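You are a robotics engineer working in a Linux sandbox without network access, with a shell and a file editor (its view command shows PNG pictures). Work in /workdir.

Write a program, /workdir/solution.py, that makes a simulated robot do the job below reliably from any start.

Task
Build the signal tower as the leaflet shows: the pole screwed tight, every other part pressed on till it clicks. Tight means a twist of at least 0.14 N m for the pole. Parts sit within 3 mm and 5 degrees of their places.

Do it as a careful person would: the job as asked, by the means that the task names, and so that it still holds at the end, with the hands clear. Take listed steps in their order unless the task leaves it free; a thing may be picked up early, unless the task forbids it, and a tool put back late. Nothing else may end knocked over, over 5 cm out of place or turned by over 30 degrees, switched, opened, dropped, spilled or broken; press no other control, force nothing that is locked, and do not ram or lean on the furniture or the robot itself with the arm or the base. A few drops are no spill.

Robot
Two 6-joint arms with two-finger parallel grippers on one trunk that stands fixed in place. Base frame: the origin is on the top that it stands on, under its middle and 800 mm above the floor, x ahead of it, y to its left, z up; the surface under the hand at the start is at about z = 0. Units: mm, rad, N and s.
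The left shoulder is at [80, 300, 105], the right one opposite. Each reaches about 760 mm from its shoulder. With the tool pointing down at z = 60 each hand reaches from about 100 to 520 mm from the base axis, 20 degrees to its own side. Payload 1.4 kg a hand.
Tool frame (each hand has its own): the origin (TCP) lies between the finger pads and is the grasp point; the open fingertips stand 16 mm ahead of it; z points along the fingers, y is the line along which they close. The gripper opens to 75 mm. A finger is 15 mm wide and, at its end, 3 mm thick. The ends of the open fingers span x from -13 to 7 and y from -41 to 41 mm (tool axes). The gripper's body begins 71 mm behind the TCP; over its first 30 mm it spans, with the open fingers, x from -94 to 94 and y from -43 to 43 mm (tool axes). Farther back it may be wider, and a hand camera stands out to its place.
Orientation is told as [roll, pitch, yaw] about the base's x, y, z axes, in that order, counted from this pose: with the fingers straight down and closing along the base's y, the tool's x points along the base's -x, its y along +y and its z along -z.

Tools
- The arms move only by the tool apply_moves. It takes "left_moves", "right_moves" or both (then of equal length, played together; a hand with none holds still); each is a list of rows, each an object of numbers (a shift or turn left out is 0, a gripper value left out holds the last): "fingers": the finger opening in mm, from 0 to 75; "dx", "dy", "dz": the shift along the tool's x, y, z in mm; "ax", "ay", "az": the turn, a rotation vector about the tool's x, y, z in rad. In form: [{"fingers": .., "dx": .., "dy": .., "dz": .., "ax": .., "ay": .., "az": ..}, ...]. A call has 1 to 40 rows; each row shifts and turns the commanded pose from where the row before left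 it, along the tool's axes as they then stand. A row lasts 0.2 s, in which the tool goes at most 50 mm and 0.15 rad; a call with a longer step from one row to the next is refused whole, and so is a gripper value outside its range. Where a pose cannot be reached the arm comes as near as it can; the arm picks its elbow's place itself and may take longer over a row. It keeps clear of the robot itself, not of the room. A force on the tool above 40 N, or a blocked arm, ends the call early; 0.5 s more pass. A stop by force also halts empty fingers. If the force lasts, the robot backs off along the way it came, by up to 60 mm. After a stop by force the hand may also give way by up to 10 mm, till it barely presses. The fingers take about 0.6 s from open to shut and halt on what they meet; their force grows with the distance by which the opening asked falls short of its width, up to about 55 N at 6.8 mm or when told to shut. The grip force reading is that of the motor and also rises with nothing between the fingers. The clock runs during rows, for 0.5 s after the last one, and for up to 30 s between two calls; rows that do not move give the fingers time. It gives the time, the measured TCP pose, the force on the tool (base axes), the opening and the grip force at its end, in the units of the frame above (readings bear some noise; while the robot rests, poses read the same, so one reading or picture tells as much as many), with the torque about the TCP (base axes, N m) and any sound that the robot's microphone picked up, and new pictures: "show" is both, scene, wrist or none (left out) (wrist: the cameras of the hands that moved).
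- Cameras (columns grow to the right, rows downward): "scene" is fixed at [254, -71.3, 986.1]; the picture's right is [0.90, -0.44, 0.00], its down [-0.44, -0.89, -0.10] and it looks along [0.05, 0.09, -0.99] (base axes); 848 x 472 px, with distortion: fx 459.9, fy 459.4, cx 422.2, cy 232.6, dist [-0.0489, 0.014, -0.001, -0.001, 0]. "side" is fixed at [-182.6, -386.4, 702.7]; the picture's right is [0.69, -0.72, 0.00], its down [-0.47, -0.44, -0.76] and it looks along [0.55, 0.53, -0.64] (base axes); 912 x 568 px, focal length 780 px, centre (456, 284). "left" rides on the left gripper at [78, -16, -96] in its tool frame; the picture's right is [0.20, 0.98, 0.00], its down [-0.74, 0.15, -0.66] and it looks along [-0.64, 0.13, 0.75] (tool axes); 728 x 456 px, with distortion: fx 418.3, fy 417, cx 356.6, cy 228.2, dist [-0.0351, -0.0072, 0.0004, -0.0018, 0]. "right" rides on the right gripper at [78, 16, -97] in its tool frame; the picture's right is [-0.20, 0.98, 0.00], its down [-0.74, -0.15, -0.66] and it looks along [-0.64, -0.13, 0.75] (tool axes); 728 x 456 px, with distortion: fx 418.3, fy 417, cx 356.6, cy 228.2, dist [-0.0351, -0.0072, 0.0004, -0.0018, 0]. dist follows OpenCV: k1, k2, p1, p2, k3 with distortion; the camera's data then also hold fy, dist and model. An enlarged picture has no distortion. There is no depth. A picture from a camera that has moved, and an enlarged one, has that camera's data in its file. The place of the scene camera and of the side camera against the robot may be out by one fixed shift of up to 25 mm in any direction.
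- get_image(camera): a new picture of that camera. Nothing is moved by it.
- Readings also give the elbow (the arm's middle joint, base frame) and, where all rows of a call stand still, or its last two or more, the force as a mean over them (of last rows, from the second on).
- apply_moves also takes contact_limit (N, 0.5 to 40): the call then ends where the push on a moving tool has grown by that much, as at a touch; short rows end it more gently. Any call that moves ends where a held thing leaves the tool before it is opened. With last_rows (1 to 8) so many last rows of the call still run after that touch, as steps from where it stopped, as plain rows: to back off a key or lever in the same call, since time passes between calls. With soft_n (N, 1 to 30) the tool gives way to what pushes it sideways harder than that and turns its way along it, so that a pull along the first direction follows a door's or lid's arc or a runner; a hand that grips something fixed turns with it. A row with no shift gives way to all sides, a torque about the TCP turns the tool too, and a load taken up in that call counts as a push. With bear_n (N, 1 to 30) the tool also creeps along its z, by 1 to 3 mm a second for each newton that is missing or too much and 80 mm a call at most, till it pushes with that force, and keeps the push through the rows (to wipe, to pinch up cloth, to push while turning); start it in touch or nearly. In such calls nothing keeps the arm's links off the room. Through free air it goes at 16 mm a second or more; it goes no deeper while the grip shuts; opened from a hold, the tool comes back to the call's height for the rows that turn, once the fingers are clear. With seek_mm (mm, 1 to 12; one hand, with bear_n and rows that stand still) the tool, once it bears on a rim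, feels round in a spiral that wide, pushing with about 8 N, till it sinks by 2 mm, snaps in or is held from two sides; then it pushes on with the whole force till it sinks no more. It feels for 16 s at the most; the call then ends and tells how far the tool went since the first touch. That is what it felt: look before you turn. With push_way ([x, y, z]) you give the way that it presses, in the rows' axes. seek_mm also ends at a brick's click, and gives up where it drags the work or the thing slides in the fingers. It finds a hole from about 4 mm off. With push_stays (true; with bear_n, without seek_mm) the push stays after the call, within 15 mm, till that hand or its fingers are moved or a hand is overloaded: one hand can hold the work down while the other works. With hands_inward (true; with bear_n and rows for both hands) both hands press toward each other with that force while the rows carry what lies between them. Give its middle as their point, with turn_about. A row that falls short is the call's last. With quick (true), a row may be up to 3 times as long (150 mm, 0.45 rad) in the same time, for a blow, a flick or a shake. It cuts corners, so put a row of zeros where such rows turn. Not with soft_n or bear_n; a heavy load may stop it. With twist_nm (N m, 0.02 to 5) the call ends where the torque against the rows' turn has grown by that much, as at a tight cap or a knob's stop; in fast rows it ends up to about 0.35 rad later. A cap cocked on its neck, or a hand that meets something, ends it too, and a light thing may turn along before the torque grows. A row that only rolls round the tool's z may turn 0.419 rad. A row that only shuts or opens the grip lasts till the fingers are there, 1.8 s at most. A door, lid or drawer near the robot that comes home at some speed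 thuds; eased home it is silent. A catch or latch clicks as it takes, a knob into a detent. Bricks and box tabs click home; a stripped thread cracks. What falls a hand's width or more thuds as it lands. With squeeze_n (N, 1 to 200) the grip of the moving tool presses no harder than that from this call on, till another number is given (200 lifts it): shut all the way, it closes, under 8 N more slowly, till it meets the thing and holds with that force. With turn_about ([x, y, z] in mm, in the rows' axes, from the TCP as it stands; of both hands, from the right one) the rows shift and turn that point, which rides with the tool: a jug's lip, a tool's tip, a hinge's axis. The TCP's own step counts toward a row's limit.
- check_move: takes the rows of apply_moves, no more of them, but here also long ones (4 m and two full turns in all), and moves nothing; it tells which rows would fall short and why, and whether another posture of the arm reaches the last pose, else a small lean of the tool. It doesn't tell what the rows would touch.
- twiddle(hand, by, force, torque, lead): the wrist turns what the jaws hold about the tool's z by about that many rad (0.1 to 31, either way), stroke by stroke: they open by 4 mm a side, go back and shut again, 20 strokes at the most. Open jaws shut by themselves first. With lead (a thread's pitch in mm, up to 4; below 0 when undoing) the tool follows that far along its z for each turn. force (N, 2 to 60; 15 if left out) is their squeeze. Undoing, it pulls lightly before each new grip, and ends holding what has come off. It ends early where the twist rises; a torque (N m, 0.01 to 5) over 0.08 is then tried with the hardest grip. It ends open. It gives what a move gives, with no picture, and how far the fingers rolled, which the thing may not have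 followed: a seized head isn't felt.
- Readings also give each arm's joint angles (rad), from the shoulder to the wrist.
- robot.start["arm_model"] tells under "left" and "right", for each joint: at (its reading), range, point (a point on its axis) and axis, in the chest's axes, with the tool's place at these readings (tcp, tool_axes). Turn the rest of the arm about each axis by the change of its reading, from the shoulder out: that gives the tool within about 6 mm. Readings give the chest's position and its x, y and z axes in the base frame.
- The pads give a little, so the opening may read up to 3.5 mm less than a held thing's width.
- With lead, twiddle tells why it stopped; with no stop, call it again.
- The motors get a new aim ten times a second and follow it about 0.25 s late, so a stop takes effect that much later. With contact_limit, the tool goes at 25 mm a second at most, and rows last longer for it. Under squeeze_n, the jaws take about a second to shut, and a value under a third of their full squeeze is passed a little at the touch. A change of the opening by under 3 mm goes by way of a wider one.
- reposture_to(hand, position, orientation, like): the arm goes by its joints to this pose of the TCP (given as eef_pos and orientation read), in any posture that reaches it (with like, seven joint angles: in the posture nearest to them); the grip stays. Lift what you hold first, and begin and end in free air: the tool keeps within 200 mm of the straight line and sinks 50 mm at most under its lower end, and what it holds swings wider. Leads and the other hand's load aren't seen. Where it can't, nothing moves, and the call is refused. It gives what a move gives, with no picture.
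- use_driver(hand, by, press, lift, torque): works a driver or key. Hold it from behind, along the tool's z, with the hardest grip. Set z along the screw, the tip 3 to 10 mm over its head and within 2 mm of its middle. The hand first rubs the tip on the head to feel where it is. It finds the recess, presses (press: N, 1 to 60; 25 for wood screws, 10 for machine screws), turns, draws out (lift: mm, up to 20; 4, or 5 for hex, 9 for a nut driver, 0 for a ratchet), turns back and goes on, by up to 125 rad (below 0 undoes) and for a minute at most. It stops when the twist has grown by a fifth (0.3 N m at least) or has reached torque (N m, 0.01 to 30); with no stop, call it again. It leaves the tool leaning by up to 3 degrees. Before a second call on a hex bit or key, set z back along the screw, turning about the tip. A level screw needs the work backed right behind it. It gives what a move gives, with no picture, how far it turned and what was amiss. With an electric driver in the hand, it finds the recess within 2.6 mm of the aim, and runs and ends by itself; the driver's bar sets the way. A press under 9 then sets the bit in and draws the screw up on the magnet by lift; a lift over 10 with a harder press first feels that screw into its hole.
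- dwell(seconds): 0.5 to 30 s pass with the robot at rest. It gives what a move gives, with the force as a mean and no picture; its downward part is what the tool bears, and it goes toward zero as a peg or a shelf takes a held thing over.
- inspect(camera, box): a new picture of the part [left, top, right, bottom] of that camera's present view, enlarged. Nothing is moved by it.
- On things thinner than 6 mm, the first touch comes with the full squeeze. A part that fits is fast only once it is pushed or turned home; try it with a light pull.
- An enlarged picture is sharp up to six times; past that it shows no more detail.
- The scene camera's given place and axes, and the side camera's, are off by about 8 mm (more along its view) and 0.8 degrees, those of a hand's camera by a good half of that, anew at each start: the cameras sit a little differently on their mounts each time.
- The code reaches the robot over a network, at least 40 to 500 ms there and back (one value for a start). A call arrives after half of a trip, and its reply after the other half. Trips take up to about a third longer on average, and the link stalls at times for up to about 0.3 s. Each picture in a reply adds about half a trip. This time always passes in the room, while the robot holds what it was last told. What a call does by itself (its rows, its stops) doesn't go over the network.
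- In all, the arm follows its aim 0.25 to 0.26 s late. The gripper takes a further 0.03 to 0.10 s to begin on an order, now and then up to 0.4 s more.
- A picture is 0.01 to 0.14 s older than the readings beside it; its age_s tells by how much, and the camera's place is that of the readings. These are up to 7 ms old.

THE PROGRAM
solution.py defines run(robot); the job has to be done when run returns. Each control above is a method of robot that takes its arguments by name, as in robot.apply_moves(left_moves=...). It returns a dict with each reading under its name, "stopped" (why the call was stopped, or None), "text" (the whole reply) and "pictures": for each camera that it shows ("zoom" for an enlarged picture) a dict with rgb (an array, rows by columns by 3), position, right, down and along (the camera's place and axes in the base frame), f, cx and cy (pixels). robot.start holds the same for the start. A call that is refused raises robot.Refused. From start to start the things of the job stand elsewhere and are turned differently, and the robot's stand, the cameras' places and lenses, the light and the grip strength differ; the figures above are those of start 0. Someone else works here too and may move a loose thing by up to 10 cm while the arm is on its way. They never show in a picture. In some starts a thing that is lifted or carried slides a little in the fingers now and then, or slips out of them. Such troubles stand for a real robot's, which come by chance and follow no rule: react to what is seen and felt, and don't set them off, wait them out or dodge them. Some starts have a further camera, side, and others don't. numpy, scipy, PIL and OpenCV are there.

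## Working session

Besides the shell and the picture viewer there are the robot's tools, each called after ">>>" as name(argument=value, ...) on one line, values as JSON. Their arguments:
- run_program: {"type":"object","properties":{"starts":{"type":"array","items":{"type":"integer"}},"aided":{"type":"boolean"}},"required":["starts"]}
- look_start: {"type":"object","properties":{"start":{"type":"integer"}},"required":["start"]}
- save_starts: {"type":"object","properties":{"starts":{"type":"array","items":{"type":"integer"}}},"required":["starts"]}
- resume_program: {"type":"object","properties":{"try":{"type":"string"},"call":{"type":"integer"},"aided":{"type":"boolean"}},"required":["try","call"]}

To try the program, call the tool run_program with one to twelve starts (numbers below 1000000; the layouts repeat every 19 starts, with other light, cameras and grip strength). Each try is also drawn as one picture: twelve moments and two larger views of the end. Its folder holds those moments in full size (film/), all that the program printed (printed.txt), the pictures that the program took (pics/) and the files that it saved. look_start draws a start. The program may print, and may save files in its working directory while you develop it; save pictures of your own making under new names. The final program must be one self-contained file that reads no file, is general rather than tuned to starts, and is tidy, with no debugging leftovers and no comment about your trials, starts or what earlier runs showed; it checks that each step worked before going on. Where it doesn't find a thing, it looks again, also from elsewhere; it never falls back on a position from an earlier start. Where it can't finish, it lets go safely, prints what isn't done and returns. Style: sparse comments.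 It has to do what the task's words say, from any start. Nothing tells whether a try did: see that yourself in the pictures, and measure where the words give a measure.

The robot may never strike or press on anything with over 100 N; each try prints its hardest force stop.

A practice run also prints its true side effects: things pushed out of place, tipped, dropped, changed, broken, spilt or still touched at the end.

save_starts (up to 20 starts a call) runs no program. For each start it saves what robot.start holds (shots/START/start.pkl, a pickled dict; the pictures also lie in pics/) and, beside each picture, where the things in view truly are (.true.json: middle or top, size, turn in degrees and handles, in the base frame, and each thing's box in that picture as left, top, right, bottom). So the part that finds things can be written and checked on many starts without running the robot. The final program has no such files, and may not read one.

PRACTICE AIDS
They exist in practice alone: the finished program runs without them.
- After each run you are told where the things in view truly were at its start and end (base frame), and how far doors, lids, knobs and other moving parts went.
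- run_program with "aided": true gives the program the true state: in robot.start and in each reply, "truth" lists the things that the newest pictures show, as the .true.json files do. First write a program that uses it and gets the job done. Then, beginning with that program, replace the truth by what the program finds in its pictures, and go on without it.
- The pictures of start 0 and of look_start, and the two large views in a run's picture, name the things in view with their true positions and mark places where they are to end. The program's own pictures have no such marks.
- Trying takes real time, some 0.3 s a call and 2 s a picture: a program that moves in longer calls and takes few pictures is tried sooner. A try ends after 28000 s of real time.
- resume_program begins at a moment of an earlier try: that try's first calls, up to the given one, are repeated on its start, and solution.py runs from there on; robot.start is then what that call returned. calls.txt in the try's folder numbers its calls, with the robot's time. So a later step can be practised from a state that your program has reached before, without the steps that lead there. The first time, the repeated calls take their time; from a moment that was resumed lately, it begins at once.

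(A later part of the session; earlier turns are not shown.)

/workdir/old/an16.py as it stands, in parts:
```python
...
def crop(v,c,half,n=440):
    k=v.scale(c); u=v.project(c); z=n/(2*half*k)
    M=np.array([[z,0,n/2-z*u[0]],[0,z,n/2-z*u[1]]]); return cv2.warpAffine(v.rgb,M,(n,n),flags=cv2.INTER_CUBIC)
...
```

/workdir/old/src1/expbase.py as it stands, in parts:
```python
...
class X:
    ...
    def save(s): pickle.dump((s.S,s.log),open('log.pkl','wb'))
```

View /workdir/v/ends.png

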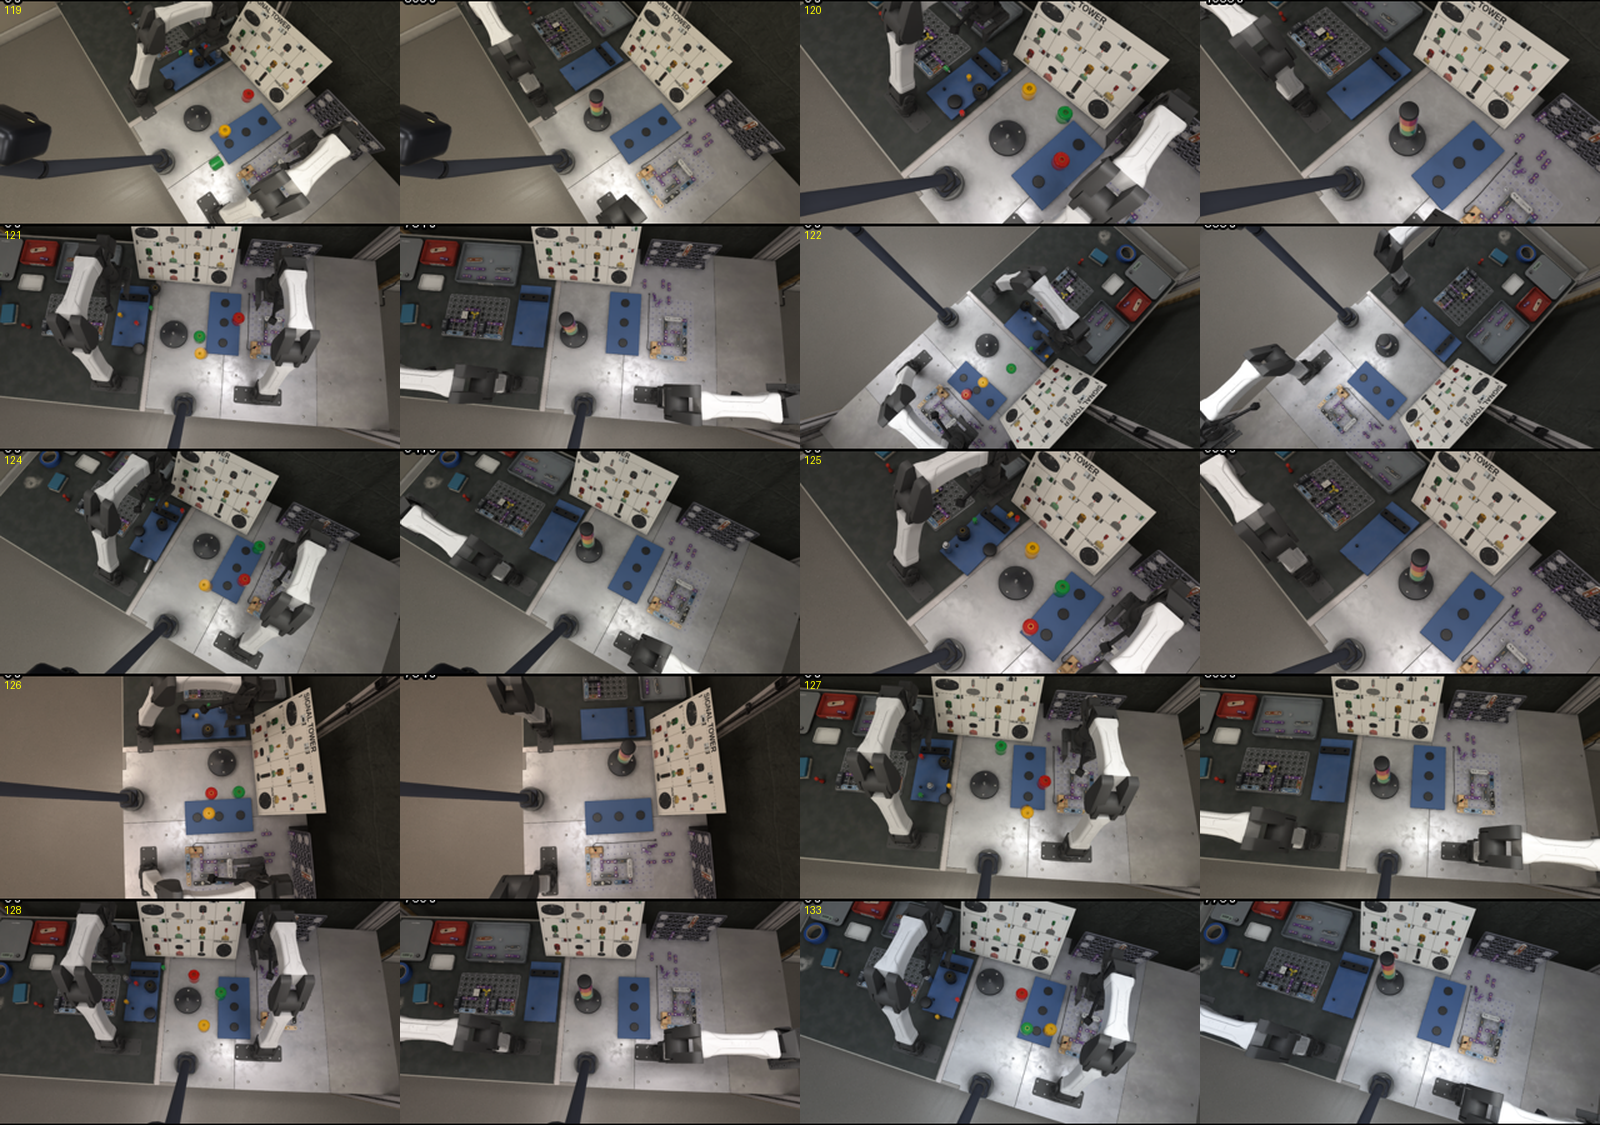

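View /workdir/runs/040_start124/film.png

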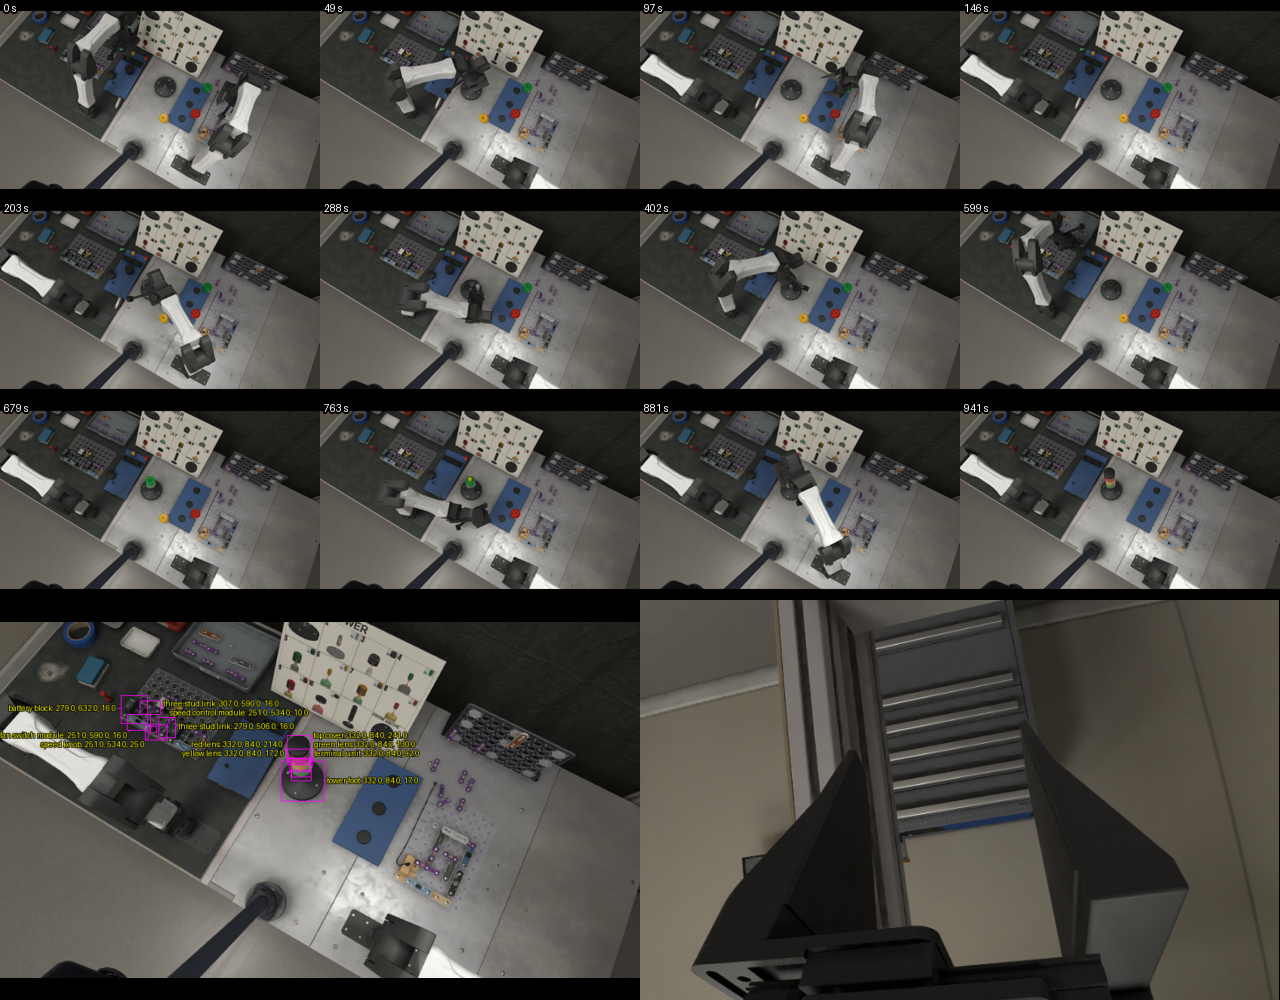

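>>> run_program(starts=[134,135,136,137,142,148,149,150,151,152])

```text
start 134: the program ran to its end; ended at 895 s after 558 calls; force stops 0; side effects: none; picture: runs/041_start134/film.png
truly, at the start (base frame, mm): tower foot middle [275.0, 13.0, 17.0], turned -90.0 degrees; pole middle [295.0, 275.0, 43.0], turned 170.0 degrees; terminal unit middle [314.0, 136.0, 26.0], turned 63.0 degrees; green plug-in lamp middle [383.0, 152.0, 28.0], turned 176.0 degrees; green lens middle [425.0, -5.0, 24.0], turned 72.0 degrees; yellow plug-in lamp middle [413.0, 277.0, 20.0], turned 87.0 degrees; yellow lens middle [179.0, -87.0, 24.0], turned 79.0 degrees; red plug-in lamp middle [403.0, 226.0, 20.0], turned -99.0 degrees; red lens middle [329.0, -94.0, 30.0], turned 150.0 degrees; top cover middle [233.0, 150.0, 17.0], turned 53.0 degrees; two-stud link middle [415.0, -340.0, 8.0], turned -34.0 degrees; two-stud link middle [442.0, -321.0, 7.0], turned 10.0 degrees; clear spacer middle [340.0, -345.0, 16.0], turned -90.0 degrees; power lead middle [305.0, -300.0, 10.0]; two-stud link middle [433.0, -385.0, 8.0], turned 178.0 degrees; white diode module middle [340.0, -401.0, 25.0], turned -90.0 degrees
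truly, at the end (base frame, mm): tower foot middle [275.0, 13.0, 17.0], turned -90.0 degrees; pole middle [275.0, 13.0, 54.0], turned 125.0 degrees; terminal unit middle [275.0, 13.0, 92.0], turned 80.0 degrees; green plug-in lamp middle [275.0, 13.0, 118.0], turned 146.0 degrees; green lens middle [275.0, 13.0, 130.0], turned 67.0 degrees; yellow plug-in lamp middle [275.0, 13.0, 160.0], turned -59.0 degrees; yellow lens middle [275.0, 13.0, 172.0], turned 105.0 degrees; red plug-in lamp middle [275.0, 13.0, 203.0], turned -90.0 degrees; red lens middle [275.0, 13.0, 214.0], turned 133.0 degrees; top cover middle [275.0, 13.0, 241.0], turned 65.0 degrees; fan switch module middle [201.0, 540.0, 16.0], turned -90.0 degrees; battery block middle [229.0, 582.0, 16.0], turned -90.0 degrees; speed knob middle [201.0, 484.0, 25.0], turned to -0.0 degrees (shut 0.0, open 180.0); speed control module middle [201.0, 484.0, 10.0], turned -90.0 degrees; three-stud link middle [257.0, 540.0, 16.0], turned -90.0 degrees; fuse module middle [172.0, -429.0, 9.0], turned -90.0 degrees
truly, parts that move: fan turns from 0 (shut) to 360 (open) degrees: -0 at the start, -0 to -0 on the way, -0 at the end; speed knob turns from 0 (shut) to 180 (open) degrees: -0 at the start, -0 to -0 on the way, -0 at the end; fan switch slides from 0 (shut) to 6 (open) mm: 0 at the start, 0 to 0 on the way, 0 at the end
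The tower is built.

start 135: the program ran to its end; ended at 804 s after 581 calls; force stops 0; side effects: none; picture: runs/041_start135/film.png
truly, at the start (base frame, mm): tower foot middle [449.0, 74.0, 17.0], turned -95.0 degrees; pole middle [231.0, 327.0, 43.0], turned -45.0 degrees; terminal unit middle [281.0, 208.0, 31.0], turned -176.0 degrees; green plug-in lamp middle [230.0, 230.0, 28.0], turned 39.0 degrees; green lens middle [438.0, -58.0, 31.0], turned -172.0 degrees; yellow plug-in lamp middle [385.0, 297.0, 28.0], turned 68.0 degrees; yellow lens middle [269.0, -113.0, 36.0], turned 23.0 degrees; red plug-in lamp middle [374.0, 204.0, 28.0], turned 43.0 degrees; red lens middle [256.0, 1.0, 24.0], turned 161.0 degrees; top cover middle [329.0, 307.0, 21.0], turned 19.0 degrees; clear spacer middle [390.0, -295.0, 16.0], turned -90.0 degrees; clear spacer middle [390.0, -295.0, 9.0], turned -90.0 degrees; white diode module middle [390.0, -351.0, 25.0], turned -90.0 degrees; resistor module middle [363.0, -323.0, 10.0], turned 0.0 degrees; power lead middle [355.0, -250.0, 10.0]; two-stud link middle [465.0, -290.0, 8.0], turned -34.0 degrees
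truly, at the end (base frame, mm): tower foot middle [449.0, 74.0, 17.0], turned -95.0 degrees; pole middle [449.0, 74.0, 54.0], turned -106.0 degrees; terminal unit middle [449.0, 74.0, 92.0], turned 173.0 degrees; green plug-in lamp middle [449.0, 74.0, 118.0], turned 15.0 degrees; green lens middle [449.0, 74.0, 130.0], turned 151.0 degrees; yellow plug-in lamp middle [449.0, 74.0, 160.0], turned 42.0 degrees; yellow lens middle [449.0, 74.0, 172.0], turned 47.0 degrees; red plug-in lamp middle [449.0, 74.0, 203.0], turned 37.0 degrees; red lens middle [449.0, 74.0, 214.0], turned -173.0 degrees; top cover middle [449.0, 74.0, 241.0], turned 15.0 degrees; fan switch module middle [251.0, 590.0, 16.0], turned -90.0 degrees; speed knob middle [251.0, 534.0, 25.0], turned to -0.0 degrees (shut 0.0, open 180.0); speed control module middle [251.0, 534.0, 10.0], turned -90.0 degrees; battery block middle [279.0, 632.0, 16.0], turned -90.0 degrees; three-stud link middle [307.0, 590.0, 16.0], turned -90.0 degrees; three-stud link middle [279.0, 506.0, 16.0], turned 0.0 degrees
truly, parts that move: speed knob turns from 0 (shut) to 180 (open) degrees: -0 at the start, -0 to -0 on the way, -0 at the end; fan switch slides from 0 (shut) to 6 (open) mm: 0 at the start, 0 to 0 on the way, 0 at the end; fan turns from 0 (shut) to 360 (open) degrees: -0 at the start, -0 to -0 on the way, -0 at the end; slide switch slides from 0 (shut) to 6 (open) mm: 0 at the start, 0 to 0 on the way, 0 at the end
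The tower is built.

start 136: the program ran to its end; ended at 1161 s after 633 calls; force stops 0; side effects: none; picture: runs/041_start136/film.png
truly, at the start (base frame, mm): tower foot middle [249.0, -2.0, 17.0], turned 102.0 degrees; pole middle [429.0, 153.0, 43.0], turned 153.0 degrees; terminal unit middle [298.0, 219.0, 31.0], turned 117.0 degrees; green plug-in lamp middle [239.0, 187.0, 28.0], turned 94.0 degrees; green lens middle [404.0, -90.0, 24.0], turned 127.0 degrees; yellow plug-in lamp middle [402.0, 271.0, 28.0], turned 40.0 degrees; yellow lens middle [429.0, 1.0, 24.0], turned 167.0 degrees; red plug-in lamp middle [281.0, 306.0, 8.0], turned 11.0 degrees; red lens middle [349.0, -221.0, 36.0], turned 20.0 degrees; top cover middle [325.0, 135.0, 21.0], turned 35.0 degrees; two-stud link middle [415.0, -340.0, 8.0], turned -34.0 degrees; two-stud link middle [442.0, -321.0, 7.0], turned 10.0 degrees; clear spacer middle [340.0, -345.0, 16.0], turned -90.0 degrees; clear spacer middle [340.0, -345.0, 9.0], turned -90.0 degrees; power lead middle [305.0, -300.0, 10.0]; two-stud link middle [433.0, -385.0, 8.0], turned 178.0 degrees
truly, at the end (base frame, mm): tower foot middle [250.0, -2.0, 17.0], turned 102.0 degrees; pole middle [250.0, -2.0, 54.0], turned 119.0 degrees; terminal unit middle [250.0, -2.0, 92.0], turned 55.0 degrees; green plug-in lamp middle [250.0, -2.0, 118.0], turned 74.0 degrees; green lens middle [250.0, -2.0, 130.0], turned 146.0 degrees; yellow plug-in lamp middle [250.0, -2.0, 160.0], turned -16.0 degrees; yellow lens middle [250.0, -2.0, 172.0], turned 155.0 degrees; red plug-in lamp middle [250.0, -2.0, 203.0], turned -167.0 degrees; red lens middle [250.0, -2.0, 214.0], turned 93.0 degrees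; top cover middle [250.0, -2.0, 241.0], turned -29.0 degrees; fan switch module middle [201.0, 540.0, 16.0], turned -90.0 degrees; battery block middle [229.0, 582.0, 16.0], turned -90.0 degrees; speed knob middle [201.0, 484.0, 25.0], turned to -0.0 degrees (shut 0.0, open 180.0); speed control module middle [201.0, 484.0, 10.0], turned -90.0 degrees; three-stud link middle [257.0, 540.0, 16.0], turned -90.0 degrees; fuse module middle [172.0, -429.0, 9.0], turned -90.0 degrees
truly, parts that move: fan turns from 0 (shut) to 360 (open) degrees: -0 at the start, -0 to -0 on the way, -0 at the end; speed knob turns from 0 (shut) to 180 (open) degrees: -0 at the start, -0 to -0 on the way, -0 at the end; slide switch slides from 0 (shut) to 6 (open) mm: 0 at the start, 0 to 0 on the way, 0 at the end; fan switch slides from 0 (shut) to 6 (open) mm: 0 at the start, 0 to 0 on the way, 0 at the end
putting on the green lamp: it came off again
putting on the green lens: it is not in sight
putting on the red lens: it slipped out
putting on the red lens: stopped in row 1 (right hand): the held thing left the tool; the commanded pose is now the measured one
The tower is built.

start 137: the program ran to its end; ended at 862 s after 598 calls; force stops 0; side effects: none; picture: runs/041_start137/film.png
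truly, at the start (base frame, mm): tower foot middle [359.0, 126.0, 17.0], turned -92.0 degrees; pole middle [471.0, 196.0, 13.0], turned -178.0 degrees; terminal unit middle [229.0, 377.0, 31.0], turned 115.0 degrees; green plug-in lamp middle [247.0, 232.0, 16.0], turned 79.0 degrees; green lens middle [481.0, 83.0, 24.0], turned -144.0 degrees; yellow plug-in lamp middle [468.0, 321.0, 28.0], turned -54.0 degrees; yellow lens middle [215.0, 74.0, 24.0], turned 25.0 degrees; red plug-in lamp middle [478.0, 375.0, 28.0], turned -166.0 degrees; red lens middle [436.0, 0.0, 30.0], turned -21.0 degrees; top cover middle [270.0, 286.0, 21.0], turned -90.0 degrees; white diode module middle [390.0, -301.0, 25.0], turned -90.0 degrees; two-stud link middle [390.0, -343.0, 16.0], turned -90.0 degrees; clear spacer middle [390.0, -245.0, 16.0], turned -90.0 degrees; resistor module middle [363.0, -273.0, 10.0], turned 0.0 degrees; lamp board middle [360.0, 316.0, 12.0], turned -90.0 degrees; clear spacer middle [390.0, -245.0, 9.0], turned -90.0 degrees
truly, at the end (base frame, mm): tower foot middle [358.0, 126.0, 17.0], turned -92.0 degrees; pole middle [358.0, 126.0, 54.0], turned 27.0 degrees; terminal unit middle [358.0, 126.0, 92.0], turned 38.0 degrees; green plug-in lamp middle [358.0, 126.0, 118.0], turned 110.0 degrees; green lens middle [358.0, 126.0, 130.0], turned -113.0 degrees; yellow plug-in lamp middle [358.0, 126.0, 160.0], turned -91.0 degrees; yellow lens middle [358.0, 126.0, 172.0], turned 44.0 degrees; red plug-in lamp middle [358.0, 126.0, 203.0], turned 146.0 degrees; red lens middle [358.0, 126.0, 214.0], turned 64.0 degrees; top cover middle [358.0, 126.0, 241.0], turned -82.0 degrees; speed knob middle [251.0, 584.0, 25.0], turned to -0.0 degrees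 (shut 0.0, open 180.0); fan switch module middle [251.0, 640.0, 16.0], turned -90.0 degrees; speed control module middle [251.0, 584.0, 10.0], turned -90.0 degrees; three-stud link middle [279.0, 556.0, 16.0], turned 0.0 degrees; battery block middle [279.0, 682.0, 16.0], turned -90.0 degrees; reed switch module middle [251.0, 472.0, 16.0], turned -90.0 degrees
truly, parts that move: speed knob turns from 0 (shut) to 180 (open) degrees: -0 at the start, -0 to -0 on the way, -0 at the end; fan switch slides from 0 (shut) to 6 (open) mm: 0 at the start, 0 to 0 on the way, 0 at the end; slide switch slides from 0 (shut) to 6 (open) mm: 0 at the start, 0 to 0 on the way, 0 at the end; fan turns from 0 (shut) to 360 (open) degrees: -0 at the start, -0 to -0 on the way, -0 at the end
putting on the pole: it slipped out
putting on the pole: stopped in row 3 (left hand): the held thing left the tool; the commanded pose is now the measured one
The tower is built.

start 142: the program ran to its end; ended at 989 s after 592 calls; force stops 0; side effects: none; picture: runs/041_start142/film.png
truly, at the start (base frame, mm): tower foot middle [273.0, 16.0, 17.0], turned -138.0 degrees; pole middle [171.0, 171.0, 13.0], turned -94.0 degrees; terminal unit middle [373.0, 166.0, 31.0], turned 57.0 degrees; green plug-in lamp middle [545.0, 256.0, 8.0], turned 70.0 degrees; green lens middle [477.0, -229.0, 36.0], turned -17.0 degrees; yellow plug-in lamp middle [453.0, 318.0, 9.0], turned -171.0 degrees; yellow lens middle [186.0, -122.0, 25.0], turned -124.0 degrees; red plug-in lamp middle [276.0, 135.0, 16.0], turned -113.0 degrees; red lens middle [456.0, -89.0, 30.0], turned -153.0 degrees; top cover middle [267.0, 253.0, 22.0], turned -80.0 degrees; clear spacer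 middle [390.0, -345.0, 16.0], turned -90.0 degrees; power lead middle [355.0, -300.0, 10.0]; clear spacer middle [390.0, -345.0, 9.0], turned -90.0 degrees; two-stud link middle [465.0, -340.0, 8.0], turned -34.0 degrees; resistor module middle [363.0, -373.0, 10.0], turned 0.0 degrees; lamp board middle [365.0, 212.0, 12.0], turned -94.0 degrees
truly, at the end (base frame, mm): tower foot middle [273.0, 16.0, 17.0], turned -138.0 degrees; pole middle [273.0, 16.0, 54.0], turned 114.0 degrees; terminal unit middle [273.0, 16.0, 92.0], turned 34.0 degrees; green plug-in lamp middle [273.0, 16.0, 118.0], turned 94.0 degrees; green lens middle [273.0, 16.0, 130.0], turned 50.0 degrees; yellow plug-in lamp middle [273.0, 16.0, 160.0], turned 33.0 degrees; yellow lens middle [273.0, 16.0, 172.0], turned -151.0 degrees; red plug-in lamp middle [273.0, 16.0, 203.0], turned -111.0 degrees; red lens middle [273.0, 16.0, 214.0], turned -125.0 degrees; top cover middle [273.0, 16.0, 241.0], turned -96.0 degrees; fan switch module middle [251.0, 540.0, 16.0], turned -90.0 degrees; battery block middle [279.0, 582.0, 16.0], turned -90.0 degrees; speed knob middle [251.0, 484.0, 25.0], turned to -0.0 degrees (shut 0.0, open 180.0); fuse module middle [222.0, -429.0, 9.0], turned -90.0 degrees; speed control module middle [251.0, 484.0, 10.0], turned -90.0 degrees; buzzer module middle [278.0, -457.0, 9.0], turned -180.0 degrees
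truly, parts that move: speed knob turns from 0 (shut) to 180 (open) degrees: -0 at the start, -0 to -0 on the way, -0 at the end; fan switch slides from 0 (shut) to 6 (open) mm: 0 at the start, 0 to 0 on the way, 0 at the end; fan turns from 0 (shut) to 360 (open) degrees: -0 at the start, -0 to -0 on the way, -0 at the end; slide switch slides from 0 (shut) to 6 (open) mm: 0 at the start, 0 to 0 on the way, 0 at the end
The tower is built.

start 148: the program ran to its end; ended at 821 s after 564 calls; force stops 0; side effects: none; picture: runs/041_start148/film.png
truly, at the start (base frame, mm): tower foot middle [383.0, 10.0, 17.0], turned -79.0 degrees; pole middle [303.0, 303.0, 13.0], turned -178.0 degrees; terminal unit middle [353.0, 148.0, 31.0], turned 16.0 degrees; green plug-in lamp middle [402.0, 216.0, 28.0], turned 146.0 degrees; green lens middle [361.0, -222.0, 36.0], turned 43.0 degrees; yellow plug-in lamp middle [497.0, 142.0, 28.0], turned -101.0 degrees; yellow lens middle [375.0, -128.0, 36.0], turned 8.0 degrees; red plug-in lamp middle [220.0, 239.0, 28.0], turned -27.0 degrees; red lens middle [229.0, 48.0, 24.0], turned -95.0 degrees; top cover middle [243.0, 157.0, 21.0], turned -16.0 degrees; clear spacer middle [390.0, -345.0, 16.0], turned -90.0 degrees; power lead middle [355.0, -300.0, 10.0]; clear spacer middle [390.0, -345.0, 9.0], turned -90.0 degrees; two-stud link middle [465.0, -340.0, 8.0], turned -34.0 degrees; resistor module middle [363.0, -373.0, 10.0], turned 0.0 degrees; white diode module middle [390.0, -401.0, 25.0], turned -90.0 degrees
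truly, at the end (base frame, mm): tower foot middle [383.0, 10.0, 17.0], turned -79.0 degrees; pole middle [383.0, 10.0, 54.0], turned 167.0 degrees; terminal unit middle [383.0, 10.0, 92.0], turned 3.0 degrees; green plug-in lamp middle [383.0, 10.0, 118.0], turned 125.0 degrees; green lens middle [383.0, 10.0, 130.0], turned 51.0 degrees; yellow plug-in lamp middle [383.0, 10.0, 160.0], turned -125.0 degrees; yellow lens middle [383.0, 10.0, 172.0], turned 29.0 degrees; red plug-in lamp middle [383.0, 10.0, 203.0], turned -60.0 degrees; red lens middle [383.0, 10.0, 214.0], turned -117.0 degrees; top cover middle [383.0, 10.0, 241.0], turned -50.0 degrees; fan switch module middle [251.0, 540.0, 16.0], turned -90.0 degrees; fuse module middle [222.0, -429.0, 9.0], turned -90.0 degrees; battery block middle [279.0, 582.0, 16.0], turned -90.0 degrees; speed knob middle [251.0, 484.0, 25.0], turned to 0.0 degrees (shut 0.0, open 180.0); buzzer module middle [278.0, -457.0, 9.0], turned -180.0 degrees; speed control module middle [251.0, 484.0, 10.0], turned -90.0 degrees
truly, parts that move: speed knob turns from 0 (shut) to 180 (open) degrees: -0 at the start, -0 to -0 on the way, 0 at the end; fan switch slides from 0 (shut) to 6 (open) mm: 0 at the start, 0 to 0 on the way, 0 at the end; fan turns from 0 (shut) to 360 (open) degrees: -0 at the start, -0 to -0 on the way, 0 at the end
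The tower is built.

start 149: the program ran to its end; ended at 1054 s after 614 calls; force stops 0; side effects: none; picture: runs/041_start149/film.png
truly, at the start (base frame, mm): tower foot middle [227.0, 39.0, 17.0], turned -151.0 degrees; pole middle [139.0, 283.0, 12.0], turned -91.0 degrees; terminal unit middle [274.0, 297.0, 31.0], turned 160.0 degrees; green plug-in lamp middle [391.0, 351.0, 16.0], turned -99.0 degrees; green lens middle [307.0, -93.0, 36.0], turned 101.0 degrees; yellow plug-in lamp middle [423.0, 291.0, 28.0], turned 36.0 degrees; yellow lens middle [146.0, -220.0, 25.0], turned 126.0 degrees; red plug-in lamp middle [353.0, 225.0, 28.0], turned 175.0 degrees; red lens middle [451.0, -24.0, 25.0], turned -176.0 degrees; top cover middle [210.0, 224.0, 21.0], turned -89.0 degrees; two-stud link middle [415.0, -290.0, 8.0], turned -34.0 degrees; clear spacer middle [340.0, -295.0, 16.0], turned -90.0 degrees; two-stud link middle [442.0, -271.0, 7.0], turned 10.0 degrees; two-stud link middle [433.0, -335.0, 8.0], turned 178.0 degrees; white diode module middle [340.0, -351.0, 25.0], turned -90.0 degrees; lamp board middle [311.0, 254.0, 12.0], turned -89.0 degrees
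truly, at the end (base frame, mm): tower foot middle [227.0, 39.0, 17.0], turned -151.0 degrees; pole middle [227.0, 39.0, 54.0], turned -14.0 degrees; terminal unit middle [227.0, 39.0, 92.0], turned 109.0 degrees; green plug-in lamp middle [227.0, 39.0, 118.0], turned -156.0 degrees; green lens middle [227.0, 39.0, 130.0], turned 129.0 degrees; yellow plug-in lamp middle [227.0, 39.0, 160.0], turned -23.0 degrees; yellow lens middle [227.0, 39.0, 172.0], turned 51.0 degrees; red plug-in lamp middle [227.0, 39.0, 203.0], turned 130.0 degrees; red lens middle [227.0, 39.0, 214.0], turned 150.0 degrees; top cover middle [227.0, 39.0, 241.0], turned -74.0 degrees; fan switch module middle [201.0, 590.0, 16.0], turned -90.0 degrees; speed knob middle [201.0, 534.0, 25.0], turned to -0.0 degrees (shut 0.0, open 180.0); battery block middle [229.0, 632.0, 16.0], turned -90.0 degrees; speed control module middle [201.0, 534.0, 10.0], turned -90.0 degrees; three-stud link middle [257.0, 590.0, 16.0], turned -90.0 degrees; three-stud link middle [229.0, 506.0, 16.0], turned 0.0 degrees
truly, parts that move: speed knob turns from 0 (shut) to 180 (open) degrees: -0 at the start, -0 to -0 on the way, -0 at the end; fan switch slides from 0 (shut) to 6 (open) mm: 0 at the start, 0 to 0 on the way, 0 at the end; fan turns from 0 (shut) to 360 (open) degrees: -0 at the start, -0 to -0 on the way, -0 at the end; slide switch slides from 0 (shut) to 6 (open) mm: 0 at the start, 0 to 0 on the way, 0 at the end; push button slides from 0 (shut) to 2 (open) mm: -0 at the start, -0 to -0 on the way, -0 at the end
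The tower is built.

start 150: the program ran to its end; ended at 949 s after 563 calls; force stops 0; side effects: none; picture: runs/041_start150/film.png
truly, at the start (base frame, mm): tower foot middle [290.0, 28.0, 17.0], turned 14.0 degrees; pole middle [320.0, 262.0, 43.0], turned -66.0 degrees; terminal unit middle [238.0, 286.0, 28.0], turned -67.0 degrees; green plug-in lamp middle [186.0, 168.0, 28.0], turned -144.0 degrees; green lens middle [335.0, -124.0, 36.0], turned -43.0 degrees; yellow plug-in lamp middle [402.0, 222.0, 28.0], turned -87.0 degrees; yellow lens middle [163.0, -36.0, 24.0], turned 151.0 degrees; red plug-in lamp middle [468.0, 170.0, 8.0], turned 93.0 degrees; red lens middle [418.0, -84.0, 24.0], turned -157.0 degrees; top cover middle [307.0, 197.0, 21.0], turned -171.0 degrees; two-stud link middle [415.0, -340.0, 8.0], turned -34.0 degrees; two-stud link middle [442.0, -321.0, 7.0], turned 10.0 degrees; clear spacer middle [340.0, -345.0, 16.0], turned -90.0 degrees; power lead middle [305.0, -300.0, 10.0]; two-stud link middle [433.0, -385.0, 8.0], turned 178.0 degrees; white diode module middle [340.0, -401.0, 25.0], turned -90.0 degrees
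truly, at the end (base frame, mm): tower foot middle [290.0, 28.0, 17.0], turned 14.0 degrees; pole middle [290.0, 28.0, 54.0], turned -103.0 degrees; terminal unit middle [290.0, 28.0, 92.0], turned 149.0 degrees; green plug-in lamp middle [290.0, 28.0, 118.0], turned -162.0 degrees; green lens middle [290.0, 28.0, 130.0], turned -42.0 degrees; yellow plug-in lamp middle [290.0, 28.0, 160.0], turned -127.0 degrees; yellow lens middle [290.0, 28.0, 172.0], turned 171.0 degrees; red plug-in lamp middle [290.0, 28.0, 203.0], turned 69.0 degrees; red lens middle [290.0, 28.0, 214.0], turned -135.0 degrees; top cover middle [290.0, 28.0, 241.0], turned 150.0 degrees; fan switch module middle [201.0, 540.0, 16.0], turned -90.0 degrees; battery block middle [229.0, 582.0, 16.0], turned -90.0 degrees; speed knob middle [201.0, 484.0, 25.0], turned to -0.0 degrees (shut 0.0, open 180.0); speed control module middle [201.0, 484.0, 10.0], turned -90.0 degrees; three-stud link middle [257.0, 540.0, 16.0], turned -90.0 degrees; three-stud link middle [229.0, 456.0, 16.0], turned 0.0 degrees
truly, parts that move: fan turns from 0 (shut) to 360 (open) degrees: -0 at the start, -0 to -0 on the way, -0 at the end; speed knob turns from 0 (shut) to 180 (open) degrees: -0 at the start, -0 to -0 on the way, -0 at the end; fan switch slides from 0 (shut) to 6 (open) mm: 0 at the start, 0 to 0 on the way, 0 at the end; slide switch slides from 0 (shut) to 6 (open) mm: 0 at the start, 0 to 0 on the way, 0 at the end
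The tower is built.

start 151: the program ran to its end; ended at 1065 s after 680 calls; force stops 0; side effects: none; picture: runs/041_start151/film.png
truly, at the start (base frame, mm): tower foot middle [254.0, 109.0, 17.0], turned -100.0 degrees; pole middle [398.0, 388.0, 31.0], turned -104.0 degrees; terminal unit middle [380.0, 252.0, 31.0], turned 43.0 degrees; green plug-in lamp middle [142.0, 218.0, 9.0], turned 153.0 degrees; green lens middle [212.0, -16.0, 30.0], turned -53.0 degrees; yellow plug-in lamp middle [392.0, 344.0, 28.0], turned 130.0 degrees; yellow lens middle [356.0, -149.0, 36.0], turned -130.0 degrees; red plug-in lamp middle [500.0, 328.0, 16.0], turned 109.0 degrees; red lens middle [447.0, -35.0, 36.0], turned -36.0 degrees; top cover middle [275.0, 335.0, 22.0], turned 77.0 degrees; white diode module middle [390.0, -301.0, 25.0], turned -90.0 degrees; two-stud link middle [390.0, -343.0, 16.0], turned -90.0 degrees; clear spacer middle [390.0, -245.0, 16.0], turned -90.0 degrees; resistor module middle [363.0, -273.0, 10.0], turned 0.0 degrees; lamp board middle [347.0, 307.0, 12.0], turned -94.0 degrees; clear spacer middle [390.0, -245.0, 9.0], turned -90.0 degrees
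truly, at the end (base frame, mm): tower foot middle [254.0, 109.0, 17.0], turned -100.0 degrees; pole middle [254.0, 109.0, 54.0], turned 161.0 degrees; terminal unit middle [254.0, 109.0, 92.0], turned 2.0 degrees; green plug-in lamp middle [254.0, 109.0, 118.0], turned 13.0 degrees; green lens middle [254.0, 109.0, 130.0], turned -27.0 degrees; yellow plug-in lamp middle [254.0, 109.0, 160.0], turned 91.0 degrees; yellow lens middle [254.0, 109.0, 172.0], turned -116.0 degrees; red plug-in lamp middle [254.0, 109.0, 203.0], turned 67.0 degrees; red lens middle [254.0, 109.0, 214.0], turned -2.0 degrees; top cover middle [254.0, 109.0, 241.0], turned 73.0 degrees; speed knob middle [251.0, 584.0, 25.0], turned to -0.0 degrees (shut 0.0, open 180.0); fan switch module middle [251.0, 640.0, 16.0], turned -90.0 degrees; speed control module middle [251.0, 584.0, 10.0], turned -90.0 degrees; three-stud link middle [279.0, 556.0, 16.0], turned 0.0 degrees; battery block middle [279.0, 682.0, 16.0], turned -90.0 degrees; reed switch module middle [251.0, 472.0, 16.0], turned -90.0 degrees
truly, parts that move: speed knob turns from 0 (shut) to 180 (open) degrees: -0 at the start, -0 to -0 on the way, -0 at the end; fan switch slides from 0 (shut) to 6 (open) mm: 0 at the start, 0 to 0 on the way, 0 at the end; slide switch slides from 0 (shut) to 6 (open) mm: 0 at the start, 0 to 0 on the way, 0 at the end; fan turns from 0 (shut) to 360 (open) degrees: -0 at the start, -0 to -0 on the way, -0 at the end
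putting on the pole: it doesn't go in
putting on the yellow lamp: it is not in sight
The tower is built.

start 152: the program ran to its end; ended at 882 s after 565 calls; force stops 0; side effects: none; picture: runs/041_start152/film.png
truly, at the start (base frame, mm): tower foot middle [422.0, 96.0, 17.0], turned 156.0 degrees; pole middle [354.0, 350.0, 31.0], turned 30.0 degrees; terminal unit middle [384.0, 261.0, 31.0], turned 152.0 degrees; green plug-in lamp middle [511.0, 297.0, 16.0], turned -23.0 degrees; green lens middle [264.0, -108.0, 36.0], turned -26.0 degrees; yellow plug-in lamp middle [208.0, 257.0, 16.0], turned 136.0 degrees; yellow lens middle [288.0, -199.0, 36.0], turned 37.0 degrees; red plug-in lamp middle [300.0, 199.0, 28.0], turned -123.0 degrees; red lens middle [400.0, -50.0, 24.0], turned 45.0 degrees; top cover middle [252.0, 327.0, 21.0], turned -19.0 degrees; clear spacer middle [390.0, -295.0, 16.0], turned -90.0 degrees; clear spacer middle [390.0, -295.0, 9.0], turned -90.0 degrees; white diode module middle [390.0, -351.0, 25.0], turned -90.0 degrees; resistor module middle [363.0, -323.0, 10.0], turned 0.0 degrees; lamp board middle [360.0, 266.0, 12.0], turned -90.0 degrees; power lead middle [355.0, -250.0, 10.0]
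truly, at the end (base frame, mm): tower foot middle [422.0, 96.0, 17.0], turned 156.0 degrees; pole middle [422.0, 96.0, 54.0], turned -7.0 degrees; terminal unit middle [422.0, 96.0, 92.0], turned 125.0 degrees; green plug-in lamp middle [422.0, 96.0, 118.0], turned -46.0 degrees; green lens middle [422.0, 96.0, 130.0], turned 1.0 degrees; yellow plug-in lamp middle [422.0, 96.0, 160.0], turned 65.0 degrees; yellow lens middle [422.0, 96.0, 172.0], turned 73.0 degrees; red plug-in lamp middle [422.0, 96.0, 203.0], turned -129.0 degrees; red lens middle [422.0, 96.0, 214.0], turned 68.0 degrees; top cover middle [422.0, 96.0, 241.0], turned -6.0 degrees; fan switch module middle [251.0, 590.0, 16.0], turned -90.0 degrees; speed knob middle [251.0, 534.0, 25.0], turned to -0.0 degrees (shut 0.0, open 180.0); speed control module middle [251.0, 534.0, 10.0], turned -90.0 degrees; battery block middle [279.0, 632.0, 16.0], turned -90.0 degrees; three-stud link middle [307.0, 590.0, 16.0], turned -90.0 degrees; three-stud link middle [279.0, 506.0, 16.0], turned 0.0 degrees
truly, parts that move: speed knob turns from 0 (shut) to 180 (open) degrees: -0 at the start, -0 to -0 on the way, -0 at the end; fan switch slides from 0 (shut) to 6 (open) mm: 0 at the start, 0 to 0 on the way, 0 at the end; fan turns from 0 (shut) to 360 (open) degrees: -0 at the start, -0 to -0 on the way, -0 at the end; slide switch slides from 0 (shut) to 6 (open) mm: 0 at the start, 0 to 0 on the way, 0 at the end
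The tower is built.
```

```bash
cd /workdir && python3 -c "
from PIL import Image, ImageDraw
S=[134,135,136,137,142,148,149,150,151,152]
out=Image.new('RGB',(1600,1125))
for k,s in enumerate(S):
    im=Image.open(f'runs/041_start{s}/film.png')
    for j,box in enumerate([(0,10,320,190),(960,410,1280,590)]):
        out.paste(im.crop(box).resize((400,225),Image.LANCZOS),((k%2)*800+j*400,(k//2)*225))
    ImageDraw.Draw(out).text(((k%2)*800+4,(k//2)*225+4),str(s),fill='yellow')
out.save('v/ends2.png')"; cat pics.py; for s in 136 137 151; do echo $s; ls runs/041_start$s/pics | grep png | sed 's/.png//' | tail -n +45 | tr '\n' ' ' | sed 's/_zoom//g' | cut -c1-1100; echo; done; cmp solution.py runs/041_start152/solution.py && echo same
```

```text
# pics.py RUNDIR first last [cols] : hand-camera zooms of a plain run
import sys,glob,json,cv2,numpy as np
d,a,b=sys.argv[1],int(sys.argv[2]),int(sys.argv[3]); cols=int(sys.argv[4]) if len(sys.argv)>4 else 4; ims=[]
for f in sorted(glob.glob(f'runs/{d}/pics/*.png')):
    n=int(f.split('/')[-1].split('_')[0])
    if a<=n<=b and 'scene' not in f:
        im=cv2.imread(f)
        if im.shape[1]!=728: continue
        im=cv2.resize(im,(364,228),interpolation=cv2.INTER_AREA); cv2.putText(im,f.split('/')[-1][:-4],(4,16),0,.55,(255,0,255),2); ims.append(im)
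while len(ims)%cols: ims.append(0*ims[0])
cv2.imwrite('v/see.png',np.vstack([np.hstack(ims[i:i+cols]) for i in range(0,len(ims),cols)]))
136
095 096 097 101 106 115 118 119 130 133 279_scene 280 281 282 283 286 290 300 303 304 323 327_scene 328 329 330 331 334 341 350 353 354 373 380_scene 381 382 383 384 387 393 402 405 406 414 417_scene 418 419 420 421 424 430_scene 431 432 433 434 437 443 452 455 456 465 468_scene 469 470 471 472 475 479 488 491 492 502 505_scene 506 507 508 509 512 516 525 528 529 539 542_scene 543 544 545 546 549 553 561 564 565 574 579 582_scene 583 584 585 586 589 593 610_scene 611 612 613 614 617 621 630 633 634 644 647_scene 648 649 650 651 654 658 667 670 671 681 

137
089 090 091 095 099 103 109 126_scene 127 128 129 130 134 137 141 146 154 164 168 172 182 185 186 197 201 338_scene 339 340 341 342 345 349 357 361 362 379 383_scene 384 385 386 387 390 394 402 405 406 415 418_scene 419 420 421 422 425 429 437 441 442 451 454_scene 455 456 457 458 461 465 473 476 477 487 490_scene 491 492 493 494 497 501 510 513 514 524 527_scene 528 529 530 531 534 538 546 549 550 559 563_scene 564 565 566 567 570 576 584 588 589 598 601_scene 602 603 604 605 608 612 621 624 625 641 

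151
092 093 094_scene 095 096 097 098 099 100 104 109 118 122 123 191 192 222 225 360_scene 361 362 363 364 365 366 369 373 382 385 386 395 398_scene 399 400 401 402 403 404 407 413 416 424 435 444 448 454 462 466 467 475 478_scene 479 480 481 482 483 484 487 493 504 507 508 517 520_scene 521 522 523 524 525 526 529 535_scene 536 537 538 539 540 541 544 548 556 559 560 570 573 576_scene 577 578 579 580 581 582 585 591 600 604 605 614 617_scene 618 619 620 621 622 623 626 630 638 641 642 651 655_scene 656 657 658 659 660 661 664 668 676 679 680 689 693_scene 694 695 696 697 698 699 702 706 715 718 719 728 

same
```

View /workdir/v/ends2.png

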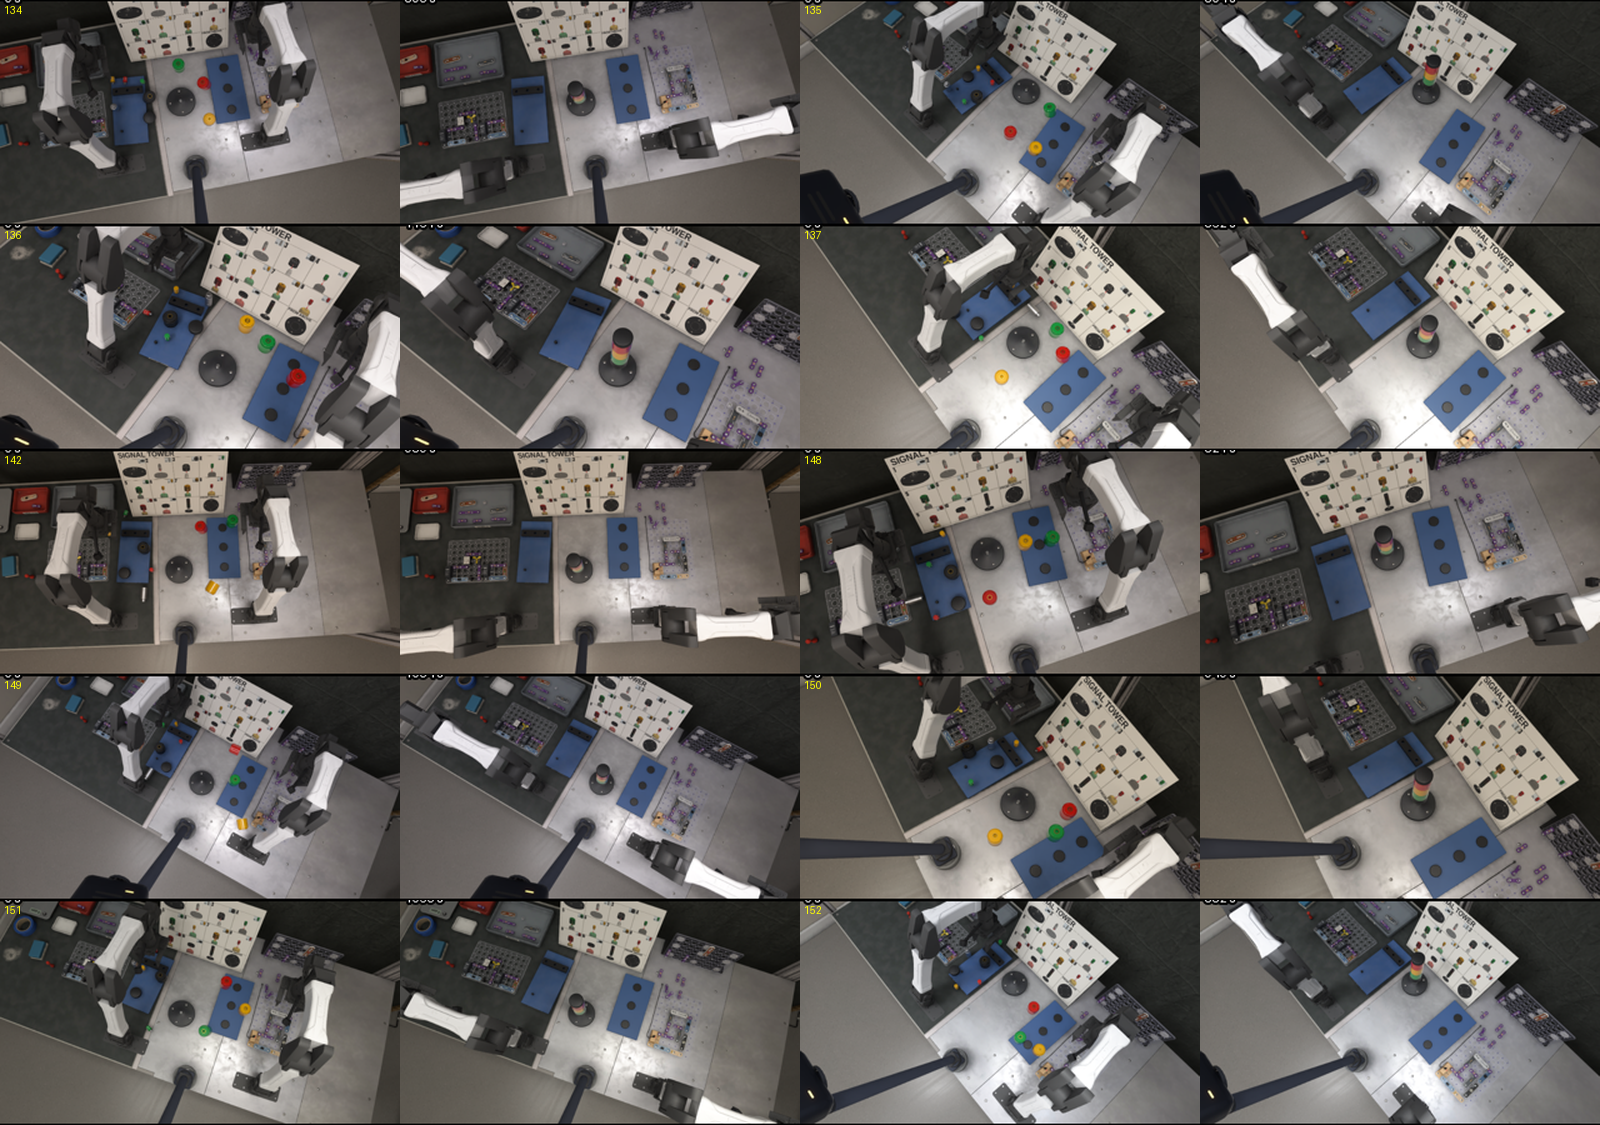

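```bash
cd /workdir && python3 - <<'E'
import cv2,glob,numpy as np
L=[(136,n) for n in (341,350,353,354,373,387,393,402,405,414,561,564,574,579,589,593)]+[(137,n) for n in (99,103,109,134)]
ims=[]
for s,n in L:
    im=cv2.resize(cv2.imread(glob.glob(f'runs/041_start{s}/pics/{n:03d}_*.png')[0]),(364,228),interpolation=cv2.INTER_AREA)
    cv2.putText(im,f'{s}:{n}',(4,16),0,.55,(255,0,255),2); ims.append(im)
cv2.imwrite('v/see.png',np.vstack([np.hstack(ims[i:i+4]) for i in range(0,len(ims),4)]))
E
```

```text
(no output)
```

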